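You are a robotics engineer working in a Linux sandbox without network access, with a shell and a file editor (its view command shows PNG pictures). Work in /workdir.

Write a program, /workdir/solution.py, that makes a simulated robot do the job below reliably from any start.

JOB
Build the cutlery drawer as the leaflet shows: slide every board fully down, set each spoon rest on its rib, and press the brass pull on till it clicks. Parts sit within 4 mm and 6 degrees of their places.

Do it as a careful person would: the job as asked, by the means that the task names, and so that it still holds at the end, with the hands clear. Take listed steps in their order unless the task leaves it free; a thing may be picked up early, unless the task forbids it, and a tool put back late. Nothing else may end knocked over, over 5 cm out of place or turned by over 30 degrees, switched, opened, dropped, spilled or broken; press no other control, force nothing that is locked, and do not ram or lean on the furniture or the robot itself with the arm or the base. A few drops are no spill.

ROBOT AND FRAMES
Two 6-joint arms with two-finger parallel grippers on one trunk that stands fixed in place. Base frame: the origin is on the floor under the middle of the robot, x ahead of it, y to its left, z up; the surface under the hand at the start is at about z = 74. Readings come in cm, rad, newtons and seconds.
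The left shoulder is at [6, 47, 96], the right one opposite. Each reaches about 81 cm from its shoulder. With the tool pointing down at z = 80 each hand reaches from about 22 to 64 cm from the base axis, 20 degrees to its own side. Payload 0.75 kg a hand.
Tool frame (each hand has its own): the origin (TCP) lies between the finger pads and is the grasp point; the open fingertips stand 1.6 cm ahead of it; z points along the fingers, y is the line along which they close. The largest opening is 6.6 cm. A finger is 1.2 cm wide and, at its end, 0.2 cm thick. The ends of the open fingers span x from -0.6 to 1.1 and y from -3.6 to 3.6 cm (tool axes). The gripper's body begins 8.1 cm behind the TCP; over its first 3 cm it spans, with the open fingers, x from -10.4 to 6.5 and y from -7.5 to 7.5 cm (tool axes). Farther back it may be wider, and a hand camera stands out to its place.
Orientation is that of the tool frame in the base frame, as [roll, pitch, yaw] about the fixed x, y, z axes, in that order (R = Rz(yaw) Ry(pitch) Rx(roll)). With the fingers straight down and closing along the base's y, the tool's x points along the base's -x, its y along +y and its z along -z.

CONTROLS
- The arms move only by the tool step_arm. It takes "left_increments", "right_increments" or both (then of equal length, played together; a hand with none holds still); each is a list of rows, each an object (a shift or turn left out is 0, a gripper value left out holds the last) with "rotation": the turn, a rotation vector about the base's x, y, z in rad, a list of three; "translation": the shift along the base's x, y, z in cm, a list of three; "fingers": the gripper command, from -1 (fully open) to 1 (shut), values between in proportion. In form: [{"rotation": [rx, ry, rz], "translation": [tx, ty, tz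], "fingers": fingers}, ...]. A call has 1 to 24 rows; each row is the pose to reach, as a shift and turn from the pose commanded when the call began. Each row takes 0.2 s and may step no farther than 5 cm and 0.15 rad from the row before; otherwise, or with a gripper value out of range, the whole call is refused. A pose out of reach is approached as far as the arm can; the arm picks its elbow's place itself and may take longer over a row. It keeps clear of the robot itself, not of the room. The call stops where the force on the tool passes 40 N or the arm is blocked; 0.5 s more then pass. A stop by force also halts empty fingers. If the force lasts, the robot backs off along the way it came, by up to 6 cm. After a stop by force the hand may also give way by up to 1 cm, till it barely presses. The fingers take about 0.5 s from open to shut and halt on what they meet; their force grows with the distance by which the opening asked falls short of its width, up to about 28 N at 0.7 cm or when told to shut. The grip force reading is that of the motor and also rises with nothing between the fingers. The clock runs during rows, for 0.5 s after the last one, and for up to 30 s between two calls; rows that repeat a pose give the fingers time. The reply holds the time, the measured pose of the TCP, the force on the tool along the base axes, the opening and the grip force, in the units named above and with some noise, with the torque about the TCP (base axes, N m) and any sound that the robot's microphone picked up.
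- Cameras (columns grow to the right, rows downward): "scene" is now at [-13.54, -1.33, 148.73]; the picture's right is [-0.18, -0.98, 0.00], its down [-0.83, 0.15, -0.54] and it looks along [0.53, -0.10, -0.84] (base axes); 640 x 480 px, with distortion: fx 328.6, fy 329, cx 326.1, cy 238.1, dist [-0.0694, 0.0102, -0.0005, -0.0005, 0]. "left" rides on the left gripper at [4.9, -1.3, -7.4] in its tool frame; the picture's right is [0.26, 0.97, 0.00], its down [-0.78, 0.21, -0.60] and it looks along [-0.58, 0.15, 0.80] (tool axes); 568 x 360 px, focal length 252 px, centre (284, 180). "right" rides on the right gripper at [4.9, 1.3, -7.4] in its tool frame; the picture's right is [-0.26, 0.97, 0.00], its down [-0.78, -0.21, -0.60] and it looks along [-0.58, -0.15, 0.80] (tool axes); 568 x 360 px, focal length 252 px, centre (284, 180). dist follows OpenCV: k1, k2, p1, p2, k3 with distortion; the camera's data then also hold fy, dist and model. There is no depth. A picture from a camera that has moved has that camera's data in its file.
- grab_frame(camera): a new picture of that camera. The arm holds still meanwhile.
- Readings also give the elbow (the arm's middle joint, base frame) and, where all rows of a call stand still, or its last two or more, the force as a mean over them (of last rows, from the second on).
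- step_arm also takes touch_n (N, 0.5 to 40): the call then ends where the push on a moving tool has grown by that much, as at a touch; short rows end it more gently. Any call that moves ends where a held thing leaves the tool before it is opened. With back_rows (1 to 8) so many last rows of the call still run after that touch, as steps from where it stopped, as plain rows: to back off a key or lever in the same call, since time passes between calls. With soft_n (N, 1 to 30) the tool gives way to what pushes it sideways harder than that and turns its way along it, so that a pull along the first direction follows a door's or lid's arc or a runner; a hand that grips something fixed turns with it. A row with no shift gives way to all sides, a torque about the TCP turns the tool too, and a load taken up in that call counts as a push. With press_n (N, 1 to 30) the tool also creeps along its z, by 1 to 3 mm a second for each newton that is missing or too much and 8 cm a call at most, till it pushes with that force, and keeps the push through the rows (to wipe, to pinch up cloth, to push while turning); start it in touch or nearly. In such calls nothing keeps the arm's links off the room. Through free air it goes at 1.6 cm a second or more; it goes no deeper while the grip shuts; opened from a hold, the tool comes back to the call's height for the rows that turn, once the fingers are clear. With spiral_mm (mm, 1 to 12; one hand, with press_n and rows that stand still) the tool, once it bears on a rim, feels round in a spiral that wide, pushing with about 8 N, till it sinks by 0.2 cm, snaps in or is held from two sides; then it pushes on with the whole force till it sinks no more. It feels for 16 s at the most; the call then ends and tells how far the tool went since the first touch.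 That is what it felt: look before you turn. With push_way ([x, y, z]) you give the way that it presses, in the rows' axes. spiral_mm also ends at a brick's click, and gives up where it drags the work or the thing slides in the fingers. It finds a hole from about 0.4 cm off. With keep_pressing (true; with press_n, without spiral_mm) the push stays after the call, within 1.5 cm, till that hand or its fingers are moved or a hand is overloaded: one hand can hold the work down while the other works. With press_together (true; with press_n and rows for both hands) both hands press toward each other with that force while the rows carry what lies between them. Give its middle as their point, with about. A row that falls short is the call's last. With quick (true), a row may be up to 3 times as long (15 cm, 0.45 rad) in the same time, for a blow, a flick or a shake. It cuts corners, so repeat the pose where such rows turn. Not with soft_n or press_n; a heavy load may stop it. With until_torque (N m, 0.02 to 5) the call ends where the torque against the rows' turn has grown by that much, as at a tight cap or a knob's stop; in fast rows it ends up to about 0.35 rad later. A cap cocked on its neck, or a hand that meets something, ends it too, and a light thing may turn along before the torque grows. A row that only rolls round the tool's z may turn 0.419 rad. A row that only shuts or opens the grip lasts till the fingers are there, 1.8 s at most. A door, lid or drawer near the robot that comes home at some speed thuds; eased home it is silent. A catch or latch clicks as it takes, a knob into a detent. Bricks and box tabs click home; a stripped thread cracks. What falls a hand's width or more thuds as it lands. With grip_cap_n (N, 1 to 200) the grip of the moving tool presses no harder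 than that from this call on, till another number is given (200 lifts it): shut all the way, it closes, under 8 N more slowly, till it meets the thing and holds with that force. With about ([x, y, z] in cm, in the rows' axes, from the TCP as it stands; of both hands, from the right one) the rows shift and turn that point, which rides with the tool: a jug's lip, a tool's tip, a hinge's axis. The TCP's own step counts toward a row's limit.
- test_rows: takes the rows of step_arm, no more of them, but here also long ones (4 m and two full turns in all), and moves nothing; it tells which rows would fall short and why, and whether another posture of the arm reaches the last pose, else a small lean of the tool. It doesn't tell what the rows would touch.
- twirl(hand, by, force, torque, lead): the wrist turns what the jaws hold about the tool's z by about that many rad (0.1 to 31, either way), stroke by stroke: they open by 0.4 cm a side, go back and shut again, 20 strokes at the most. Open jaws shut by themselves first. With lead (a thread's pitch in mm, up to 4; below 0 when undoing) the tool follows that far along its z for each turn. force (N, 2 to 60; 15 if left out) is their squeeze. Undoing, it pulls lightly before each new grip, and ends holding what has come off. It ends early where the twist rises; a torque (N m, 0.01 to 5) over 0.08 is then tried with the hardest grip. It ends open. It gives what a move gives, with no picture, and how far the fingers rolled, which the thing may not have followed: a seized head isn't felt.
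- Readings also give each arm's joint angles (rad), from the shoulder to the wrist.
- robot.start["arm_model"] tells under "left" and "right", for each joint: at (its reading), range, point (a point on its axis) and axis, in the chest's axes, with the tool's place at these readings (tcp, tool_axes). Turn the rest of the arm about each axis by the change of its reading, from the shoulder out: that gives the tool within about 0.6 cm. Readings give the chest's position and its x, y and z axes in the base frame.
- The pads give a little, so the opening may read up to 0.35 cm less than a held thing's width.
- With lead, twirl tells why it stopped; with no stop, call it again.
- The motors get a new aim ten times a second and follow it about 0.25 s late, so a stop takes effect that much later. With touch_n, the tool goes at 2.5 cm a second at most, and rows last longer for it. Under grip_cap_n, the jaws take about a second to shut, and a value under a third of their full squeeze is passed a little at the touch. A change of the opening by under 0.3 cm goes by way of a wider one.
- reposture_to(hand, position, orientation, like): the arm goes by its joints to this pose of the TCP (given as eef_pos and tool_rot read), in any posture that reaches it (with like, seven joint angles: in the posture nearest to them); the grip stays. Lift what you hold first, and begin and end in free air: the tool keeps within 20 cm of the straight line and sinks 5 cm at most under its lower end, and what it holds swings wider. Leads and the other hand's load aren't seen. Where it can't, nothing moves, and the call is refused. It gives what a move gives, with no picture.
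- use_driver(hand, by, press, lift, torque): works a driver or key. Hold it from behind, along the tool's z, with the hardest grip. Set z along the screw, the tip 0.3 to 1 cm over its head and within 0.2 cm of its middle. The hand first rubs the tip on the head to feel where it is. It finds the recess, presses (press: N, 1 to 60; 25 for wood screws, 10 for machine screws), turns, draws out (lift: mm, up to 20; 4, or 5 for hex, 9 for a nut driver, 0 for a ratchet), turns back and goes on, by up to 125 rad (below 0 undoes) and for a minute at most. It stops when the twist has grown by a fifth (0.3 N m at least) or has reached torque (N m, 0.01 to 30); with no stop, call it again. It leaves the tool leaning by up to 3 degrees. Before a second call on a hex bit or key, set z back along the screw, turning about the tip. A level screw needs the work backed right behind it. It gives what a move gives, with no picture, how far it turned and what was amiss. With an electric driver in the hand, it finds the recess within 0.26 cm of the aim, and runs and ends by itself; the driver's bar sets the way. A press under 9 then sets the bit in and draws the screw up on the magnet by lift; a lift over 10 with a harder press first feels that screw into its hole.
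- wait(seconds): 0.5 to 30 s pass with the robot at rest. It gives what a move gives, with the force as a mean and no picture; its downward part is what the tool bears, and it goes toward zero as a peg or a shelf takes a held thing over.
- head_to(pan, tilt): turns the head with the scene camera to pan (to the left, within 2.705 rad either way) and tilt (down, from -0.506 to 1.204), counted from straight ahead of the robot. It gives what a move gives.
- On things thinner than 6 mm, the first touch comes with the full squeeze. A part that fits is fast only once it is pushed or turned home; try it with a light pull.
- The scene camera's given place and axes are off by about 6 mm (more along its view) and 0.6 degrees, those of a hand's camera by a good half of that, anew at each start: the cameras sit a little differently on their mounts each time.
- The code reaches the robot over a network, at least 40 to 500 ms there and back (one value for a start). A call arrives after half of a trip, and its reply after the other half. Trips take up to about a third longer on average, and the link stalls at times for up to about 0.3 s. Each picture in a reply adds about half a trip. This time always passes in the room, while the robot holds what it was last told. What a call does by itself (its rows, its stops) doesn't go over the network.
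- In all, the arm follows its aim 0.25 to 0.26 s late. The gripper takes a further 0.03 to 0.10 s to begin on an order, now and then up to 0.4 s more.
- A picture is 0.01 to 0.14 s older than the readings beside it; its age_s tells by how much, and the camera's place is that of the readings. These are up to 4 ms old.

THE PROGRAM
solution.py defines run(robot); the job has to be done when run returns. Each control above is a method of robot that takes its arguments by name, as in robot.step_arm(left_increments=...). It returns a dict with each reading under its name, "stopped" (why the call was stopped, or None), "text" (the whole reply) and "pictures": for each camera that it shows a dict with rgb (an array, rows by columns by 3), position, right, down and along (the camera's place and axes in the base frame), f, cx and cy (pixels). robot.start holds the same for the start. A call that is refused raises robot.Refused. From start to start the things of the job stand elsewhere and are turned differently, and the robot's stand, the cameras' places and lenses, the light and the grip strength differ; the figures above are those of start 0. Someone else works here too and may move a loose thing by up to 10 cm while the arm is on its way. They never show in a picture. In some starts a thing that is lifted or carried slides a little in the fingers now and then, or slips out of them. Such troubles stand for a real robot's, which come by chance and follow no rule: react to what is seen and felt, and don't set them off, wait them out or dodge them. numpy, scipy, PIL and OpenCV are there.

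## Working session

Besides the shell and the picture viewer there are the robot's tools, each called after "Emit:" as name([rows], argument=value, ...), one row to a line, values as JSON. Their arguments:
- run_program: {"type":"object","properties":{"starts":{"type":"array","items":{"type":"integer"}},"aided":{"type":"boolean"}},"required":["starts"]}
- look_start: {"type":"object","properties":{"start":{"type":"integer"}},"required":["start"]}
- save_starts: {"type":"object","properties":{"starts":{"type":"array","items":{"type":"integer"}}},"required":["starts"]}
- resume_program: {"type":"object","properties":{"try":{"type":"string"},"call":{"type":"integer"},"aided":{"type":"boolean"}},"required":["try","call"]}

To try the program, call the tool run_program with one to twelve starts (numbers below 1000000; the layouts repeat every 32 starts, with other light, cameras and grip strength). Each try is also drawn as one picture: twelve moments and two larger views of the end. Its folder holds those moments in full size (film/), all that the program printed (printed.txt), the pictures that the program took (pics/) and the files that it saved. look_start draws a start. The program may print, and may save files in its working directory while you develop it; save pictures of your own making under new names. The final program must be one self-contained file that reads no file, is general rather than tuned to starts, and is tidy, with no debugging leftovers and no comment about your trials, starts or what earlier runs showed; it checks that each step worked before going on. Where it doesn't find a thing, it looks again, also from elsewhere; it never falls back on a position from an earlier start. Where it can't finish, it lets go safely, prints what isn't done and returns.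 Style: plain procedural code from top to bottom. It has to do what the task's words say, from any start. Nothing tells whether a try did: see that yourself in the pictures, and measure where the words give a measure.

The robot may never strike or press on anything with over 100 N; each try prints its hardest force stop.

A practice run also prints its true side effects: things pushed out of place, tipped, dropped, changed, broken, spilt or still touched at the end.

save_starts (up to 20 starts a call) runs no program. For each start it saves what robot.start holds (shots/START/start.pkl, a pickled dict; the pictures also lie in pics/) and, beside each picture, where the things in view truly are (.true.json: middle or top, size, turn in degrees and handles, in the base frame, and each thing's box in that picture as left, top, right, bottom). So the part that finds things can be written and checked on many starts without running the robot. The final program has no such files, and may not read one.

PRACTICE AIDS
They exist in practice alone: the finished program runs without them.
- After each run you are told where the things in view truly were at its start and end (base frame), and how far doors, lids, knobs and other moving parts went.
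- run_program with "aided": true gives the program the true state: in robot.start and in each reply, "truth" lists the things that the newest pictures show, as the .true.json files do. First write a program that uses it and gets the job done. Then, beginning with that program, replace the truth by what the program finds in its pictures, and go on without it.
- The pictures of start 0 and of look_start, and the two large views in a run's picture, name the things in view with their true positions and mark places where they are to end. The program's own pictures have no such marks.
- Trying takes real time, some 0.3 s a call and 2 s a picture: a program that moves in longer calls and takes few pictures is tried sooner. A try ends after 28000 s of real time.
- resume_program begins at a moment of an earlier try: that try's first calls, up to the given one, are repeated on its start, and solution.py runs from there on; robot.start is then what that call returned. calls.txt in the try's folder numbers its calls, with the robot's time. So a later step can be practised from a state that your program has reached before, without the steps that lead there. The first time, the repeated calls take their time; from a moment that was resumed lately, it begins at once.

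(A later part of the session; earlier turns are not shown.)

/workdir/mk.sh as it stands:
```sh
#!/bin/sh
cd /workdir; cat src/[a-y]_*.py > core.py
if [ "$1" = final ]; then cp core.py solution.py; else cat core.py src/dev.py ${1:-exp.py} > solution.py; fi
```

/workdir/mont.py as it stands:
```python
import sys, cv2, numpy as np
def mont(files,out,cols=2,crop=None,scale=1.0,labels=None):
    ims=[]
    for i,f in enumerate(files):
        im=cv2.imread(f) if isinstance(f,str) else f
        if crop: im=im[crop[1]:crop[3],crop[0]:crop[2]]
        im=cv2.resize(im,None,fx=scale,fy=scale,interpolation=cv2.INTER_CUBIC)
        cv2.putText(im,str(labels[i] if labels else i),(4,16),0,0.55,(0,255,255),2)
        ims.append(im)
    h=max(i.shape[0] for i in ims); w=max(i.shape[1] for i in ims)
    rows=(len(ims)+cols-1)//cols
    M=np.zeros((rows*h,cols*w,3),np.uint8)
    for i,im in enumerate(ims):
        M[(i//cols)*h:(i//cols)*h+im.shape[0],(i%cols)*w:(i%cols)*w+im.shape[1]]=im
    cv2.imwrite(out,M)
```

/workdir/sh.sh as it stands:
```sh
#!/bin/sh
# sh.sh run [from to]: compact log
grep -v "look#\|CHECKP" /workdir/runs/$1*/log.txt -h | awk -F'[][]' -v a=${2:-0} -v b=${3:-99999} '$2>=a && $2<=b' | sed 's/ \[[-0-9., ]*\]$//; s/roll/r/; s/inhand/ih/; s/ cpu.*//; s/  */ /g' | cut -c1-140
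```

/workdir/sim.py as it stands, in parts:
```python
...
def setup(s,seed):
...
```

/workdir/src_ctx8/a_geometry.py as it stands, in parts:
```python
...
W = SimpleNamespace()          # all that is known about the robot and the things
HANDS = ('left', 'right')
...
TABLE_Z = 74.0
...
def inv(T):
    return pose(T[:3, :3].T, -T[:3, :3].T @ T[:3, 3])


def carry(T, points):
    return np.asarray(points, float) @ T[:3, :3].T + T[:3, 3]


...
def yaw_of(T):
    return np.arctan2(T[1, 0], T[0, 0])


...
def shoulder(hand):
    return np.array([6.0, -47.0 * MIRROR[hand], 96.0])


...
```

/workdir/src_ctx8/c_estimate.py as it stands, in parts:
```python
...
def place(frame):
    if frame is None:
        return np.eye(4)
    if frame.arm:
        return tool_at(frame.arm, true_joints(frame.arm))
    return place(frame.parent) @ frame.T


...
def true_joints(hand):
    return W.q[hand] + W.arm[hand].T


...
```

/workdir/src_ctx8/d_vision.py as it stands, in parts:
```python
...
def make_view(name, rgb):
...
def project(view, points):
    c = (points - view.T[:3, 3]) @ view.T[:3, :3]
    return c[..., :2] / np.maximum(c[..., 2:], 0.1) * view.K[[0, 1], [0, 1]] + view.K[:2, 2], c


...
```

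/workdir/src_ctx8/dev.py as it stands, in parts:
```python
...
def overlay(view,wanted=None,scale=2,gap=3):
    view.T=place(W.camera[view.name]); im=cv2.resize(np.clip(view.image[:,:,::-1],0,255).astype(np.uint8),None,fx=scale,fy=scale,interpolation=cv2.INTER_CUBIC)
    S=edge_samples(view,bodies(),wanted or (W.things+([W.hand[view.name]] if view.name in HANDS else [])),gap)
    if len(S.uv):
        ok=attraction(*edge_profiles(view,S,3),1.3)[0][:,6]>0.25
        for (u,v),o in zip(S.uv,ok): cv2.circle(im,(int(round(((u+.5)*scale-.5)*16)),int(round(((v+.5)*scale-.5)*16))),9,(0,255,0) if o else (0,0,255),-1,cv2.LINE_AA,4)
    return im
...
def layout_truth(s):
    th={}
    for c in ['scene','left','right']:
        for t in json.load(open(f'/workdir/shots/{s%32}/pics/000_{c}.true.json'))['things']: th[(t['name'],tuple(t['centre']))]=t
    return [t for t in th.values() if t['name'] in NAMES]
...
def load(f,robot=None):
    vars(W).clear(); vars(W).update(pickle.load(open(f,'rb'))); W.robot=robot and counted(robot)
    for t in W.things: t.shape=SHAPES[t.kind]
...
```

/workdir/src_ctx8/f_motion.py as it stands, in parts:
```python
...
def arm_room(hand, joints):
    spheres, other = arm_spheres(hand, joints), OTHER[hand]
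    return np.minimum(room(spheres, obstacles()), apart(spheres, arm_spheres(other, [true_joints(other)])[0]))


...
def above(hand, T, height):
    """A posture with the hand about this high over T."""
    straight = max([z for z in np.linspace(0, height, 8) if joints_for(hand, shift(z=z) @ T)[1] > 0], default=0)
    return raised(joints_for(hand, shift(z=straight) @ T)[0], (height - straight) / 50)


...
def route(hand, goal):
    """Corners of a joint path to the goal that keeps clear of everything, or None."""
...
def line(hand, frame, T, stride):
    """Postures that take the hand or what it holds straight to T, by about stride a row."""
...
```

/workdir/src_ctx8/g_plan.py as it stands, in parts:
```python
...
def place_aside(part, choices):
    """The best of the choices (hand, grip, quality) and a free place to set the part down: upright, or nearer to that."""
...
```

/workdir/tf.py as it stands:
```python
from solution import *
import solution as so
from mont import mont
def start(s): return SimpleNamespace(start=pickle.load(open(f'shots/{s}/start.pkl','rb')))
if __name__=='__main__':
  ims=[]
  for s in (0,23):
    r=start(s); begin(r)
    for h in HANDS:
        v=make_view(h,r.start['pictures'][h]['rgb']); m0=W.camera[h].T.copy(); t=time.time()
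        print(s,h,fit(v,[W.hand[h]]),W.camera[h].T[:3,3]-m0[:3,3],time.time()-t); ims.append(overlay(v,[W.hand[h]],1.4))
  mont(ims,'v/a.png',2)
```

```bash
cd /workdir && cat > t90.py <<'E'
from tf import *
load('runs/033_start154/ck_s.pkl')
rgb=cv2.imread('runs/033_start154/pics/008_scene.png')[:,:,::-1]
v=make_view('scene',rgb)
for t in layout_truth(154): print(t['name'],t['centre'],t['yaw'],t['tilt'])
im=overlay(v,None,2,5)
u=project(v,np.array([[66.6,-45.2,75]]))[0][0]; print(u)
cv2.circle(im,tuple((u*2).astype(int)),25,(255,0,0),1)
cv2.imwrite('v/a.png',im)
E
rm -f v/a.png; python t90.py
```

```text
drawer shell [42.2, 7.0, 77.5] 180.0 0
grooved end board [39.5, 36.5, 77.6] -90.0 0
grooved end board [39.5, 32.5, 77.6] -90.0 0
long divider [39.5, 28.5, 77.0] 0.0 0
long divider [39.5, 24.7, 77.0] 0.0 0
long divider [39.5, 20.9, 77.0] 0.0 0
cross divider [42.5, -30.0, 77.0] -90.0 0
cross divider [42.5, -33.8, 77.0] -90.0 0
spoon rest [26.5, -11.6, 75.3] 13.0 0
spoon rest [37.4, -11.4, 75.3] 143.0 0
spoon rest [28.4, -24.4, 75.3] -119.0 0
spoon rest [66.6, -45.2, 75.3] -71.0 0
drawer front [60.0, -27.7, 78.2] -175.0 0
edge pull [25.0, -42.4, 74.8] -95.0 0
[412.46 180.41]
```

View /workdir/v/a.png

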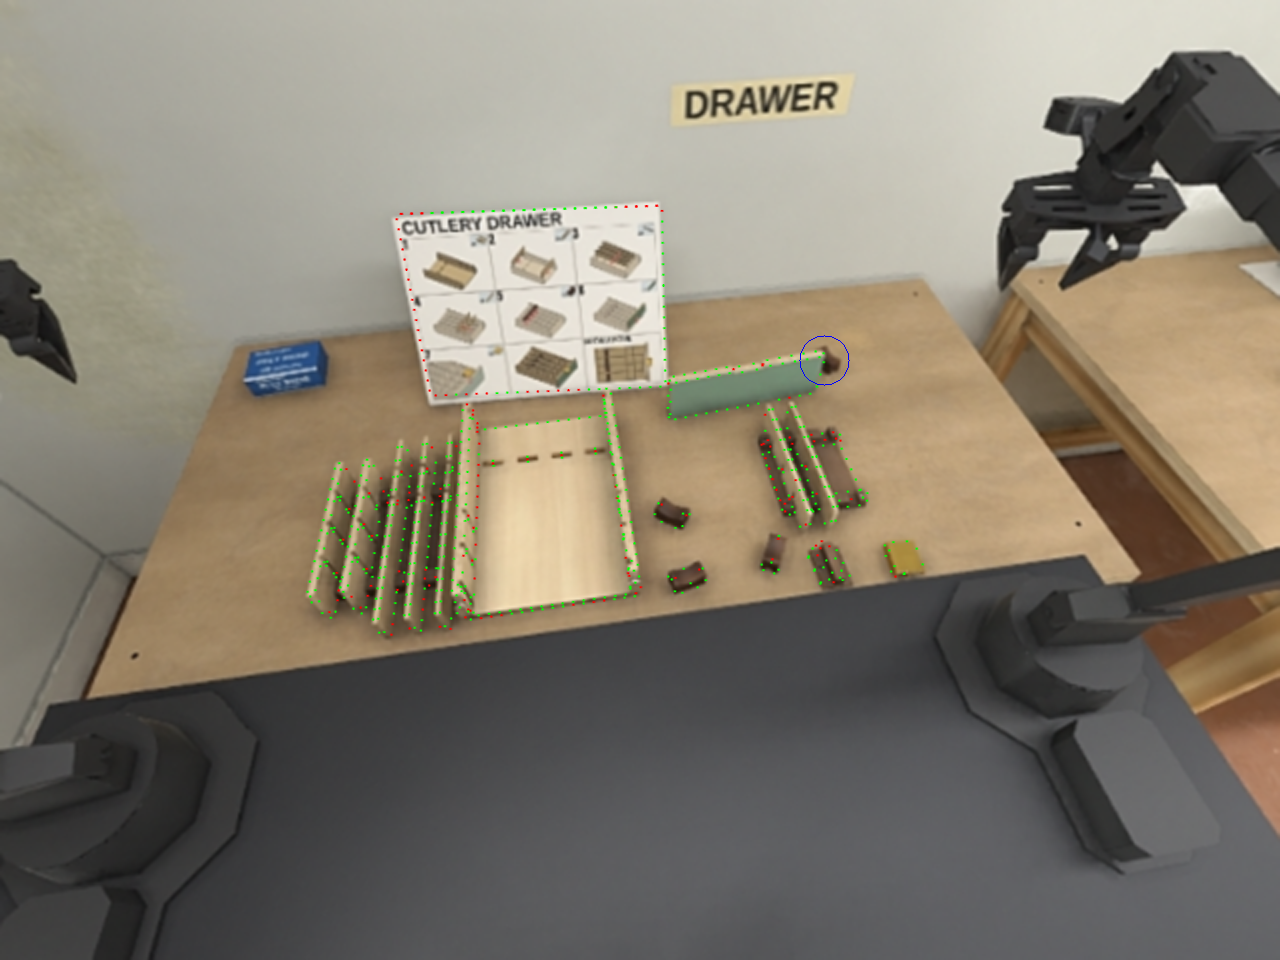

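```bash
cd /workdir && ./sh.sh 033_start154 496 1500 | grep -v "find \(left\|right\|scene\) spoon" | head -90
```

```text
[496] hunt spoon rest -> False
[496] find_again spoon rest -> False
[496] better_shell_path -> tuple
[545] slide_shell -> True
[545] SHELL [38. 4.] 176 goal [38. 4.] 176
[632] hunt spoon rest -> False
[632] find_again spoon rest -> False
[632] better_shell_path -> tuple
[632] way_aside spoon rest -> SimpleNamespace
[632] way_aside front -> SimpleNamespace
[632] way_aside pull -> SimpleNamespace
[632] way_aside spoon rest -> SimpleNamespace
[632] way_aside spoon rest -> SimpleNamespace
[632] better_shell_path -> tuple
[632] better_shell_path -> tuple
[632] better_shell_path -> tuple
[632] better_shell_path -> tuple
[632] better_shell_path -> tuple
[632] make_room -> False
[632] WAY end board left 0 [ 0.59 0. -0.81 -2.7 0. 3.89] 2.9 real 807
[679] pick -> True
[707] bring<g x 1.7 y -0.1 -1.6 z 103.0 98.3 r -0.0 ih 2.3 sh 0.65
[714] view_afresh<bring x -1.7 y -0.9 -0.7 z 71.1 70.6 r -0.1 ih 2.4 sh 1.01
[714] bring -> True
[727] sink<enter x -4.3 y -1.5 -0.5 z 61.9 42.3 r 0.3 ih 7.9 sh 0.97
[734] enter<g x -3.0 y -0.0 -0.2 z 62.6 38.0 r 0.4 ih 11.1 sh 0.98
[734] enter -> False
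[738] withdraw<put_in x -5.3 y -0.3 0.2 z 93.6 66.9 r 0.2 ih 10.9 sh 1.02
[738] put_in -> False
[738] regrip -> True
[738] bring -> False
[738] regrip -> True
[738] bring -> False
[738] regrip -> True
[749] get_rid_of -> None
[773] inspect spoon rest -> True
[773] find_again spoon rest -> True
[780] find scene end board 0.74/0.08 True [58. 1.] 184,-317,-3,66°
[790] find left end board 0.66/0.04 True [57. -0.] 174,-328,11,70°
[797] find left end board 0.62/0.02 False [57. -0.] 
[797] inspect end board -> False
[797] find scene end board 0.78/0.05 True [ 69. -16.] 297,-480,-4,-9°
[812] find right end board 0.80/0.07 True [ 76. -17.] 368,-497,7,175°
[828] find right end board 0.73/0.02 True [ 76. -17.] 367,-490,1,177°
[844] find right end board 0.59/0.02 False [ 76. -17.] 
[844] inspect end board -> False
[856] find left end board 0.74/0.01 True [66. 1.] 266,-315,0,87°
[863] find left end board 0.71/0.06 True [66. 2.] 263,-308,-2,87°
[882] find left end board 0.73/0.02 True [66. 1.] 267,-318,-5,87°
[900] find left end board 0.62/0.04 False [66. 1.] 
[900] inspect end board -> False
[917] find left end board 0.56/0.07 False [66. 1.] 
[924] find right end board 0.78/0.03 True [66. -5.] 262,-372,-1,87°
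[932] find right end board 0.84/0.03 True [66. -5.] 264,-372,-3,87°
[937] find right end board 0.81/0.04 True [66. -5.] 264,-371,-5,88°
[953] find right end board 0.81/0.03 True [66. -5.] 261,-371,-2,87°
[968] find right end board 0.76/0.00 True [66. -5.] 263,-372,-1,87°
[979] find right end board 0.76/0.12 True [63. -3.] 231,-355,-18,91°
[979] inspect end board -> True
[979] hunt end board -> True
[979] find_again end board -> True
[979] better_shell_path -> tuple
[979] way_aside spoon rest -> SimpleNamespace
[979] way_aside front -> SimpleNamespace
[979] way_aside pull -> SimpleNamespace
[979] way_aside spoon rest -> SimpleNamespace
[979] way_aside spoon rest -> SimpleNamespace
[979] way_aside spoon rest -> SimpleNamespace
[979] better_shell_path -> tuple
[979] way_aside end board -> None
[979] better_shell_path -> tuple
[979] way_aside end board -> None
[979] better_shell_path -> tuple
[979] way_aside end board -> None
[979] better_shell_path -> tuple
[979] way_aside end board -> None
[979] better_shell_path -> tuple
[979] way_aside end board -> None
[979] better_shell_path -> tuple
[979] way_aside end board -> None
[1021] pick -> True
[1038] set_down -> True
[1038] get_rid_of -> None
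[1038] make_room -> True
[1050] better_shell_path -> tuple
[1050] way_aside spoon rest -> SimpleNamespace
[1050] way_aside front -> SimpleNamespace
[1050] way_aside pull -> SimpleNamespace
[1050] way_aside spoon rest -> SimpleNamespace
[1050] way_aside spoon rest -> SimpleNamespace
```

```bash
cd /workdir && grep -n "look#" runs/033_start154/log.txt | awk -F'[][]' '$2>=730 && $2<=750' ; cat > t91.py <<'E'
from tf import *
import glob
f=sorted(glob.glob('runs/033_start154/look*.pkl'))
n=int(sys.argv[1])
load(f'runs/033_start154/look{n:04d}.pkl')
part=W.held['left']; print(place(part), true_joints('left'), true_joints('right'))
print('room', arm_room('left',[true_joints('left')]))
for k in range(3):
    a=place_aside(part,[('left',inv(part.T),4)])
    print(a and (a.target[:3,3],np.degrees(yaw_of(a.target))))
    if a:
        g=above('left',a.target@inv(part.T),5); print(g,arm_room('left',[g]),route('left',g))
E
```

```text
190:[734]   look#263 right E98 S81 E56 s3.2 m82 
193:[738]   look#265 right E102 S82 E61 s2.2 m84 
```

```bash
cd /workdir && python t91.py 265
```

```text
[[-0.08  1.   -0.01 54.35]
 [-0.99 -0.08 -0.12  2.87]
 [-0.12  0.    0.99 82.9 ]
 [ 0.    0.    0.    1.  ]] [0.53 0.98 0.78 0.69 1.16 1.8 ] [ 1.16  0.65  1.08 -0.77  1.39 -1.96]
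room [0.58]
None
None
None
```

```bash
cd /workdir && ./mk.sh && cat > lay.py <<'E'
from tf import *
import matplotlib; matplotlib.use('Agg')
E
python -c "import matplotlib" ; cat > lay.py <<'E'
from tf import *
import sim, core as co
ims=[];lab=[]
for s in map(int,sys.argv[1:]):
    Wc=sim.setup(s%32,s); sc=4
    im=np.full((70*sc,125*sc,3),255,np.uint8)
    def px(p): return np.c_[(55-p[:,1])*sc,(82-p[:,0])*sc].astype(np.int32)
    for h in HANDS:
        c=px(shoulder(h)[None])[0]; cv2.circle(im,tuple(map(int,c)),int(59.8*sc),(200,200,255),1); cv2.circle(im,tuple(map(int,c)),int(71.5*sc),(200,255,200),1)
    cv2.line(im,(0,(82-18)*sc),(125*sc,(82-18)*sc),(0,0,0)); e=int((82-Wc.table_edge+4.7)*sc); cv2.line(im,(0,e),(125*sc,e),(0,150,255))
    for t in Wc.things:
        o=carry(co.place(t),t.shape.outline); o=o[o[:,2]<TABLE_Z+9]
        cv2.polylines(im,[cv2.convexHull(px(o))],True,{'pull':(0,180,220),'front':(0,150,0),'spoon rest':(30,30,120)}.get(t.kind,(90,90,90)),1)
    T=co.place(Wc.shell); cv2.arrowedLine(im,*[tuple(map(int,p)) for p in px(carry(T,[(0,0,0),(15,0,0)]))],(255,0,0))
    ims.append(im); lab.append(str(s))
mont(ims,'v/a.png',4,labels=lab)
E
rm -f v/a.png; python lay.py $(seq 0 15); cp v/a.png v/l0.png; python lay.py $(seq 16 31); cp v/a.png v/l1.png
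```

```text
Traceback (most recent call last):
  File "<string>", line 1, in <module>
    import matplotlib
ModuleNotFoundError: No module named 'matplotlib'
```

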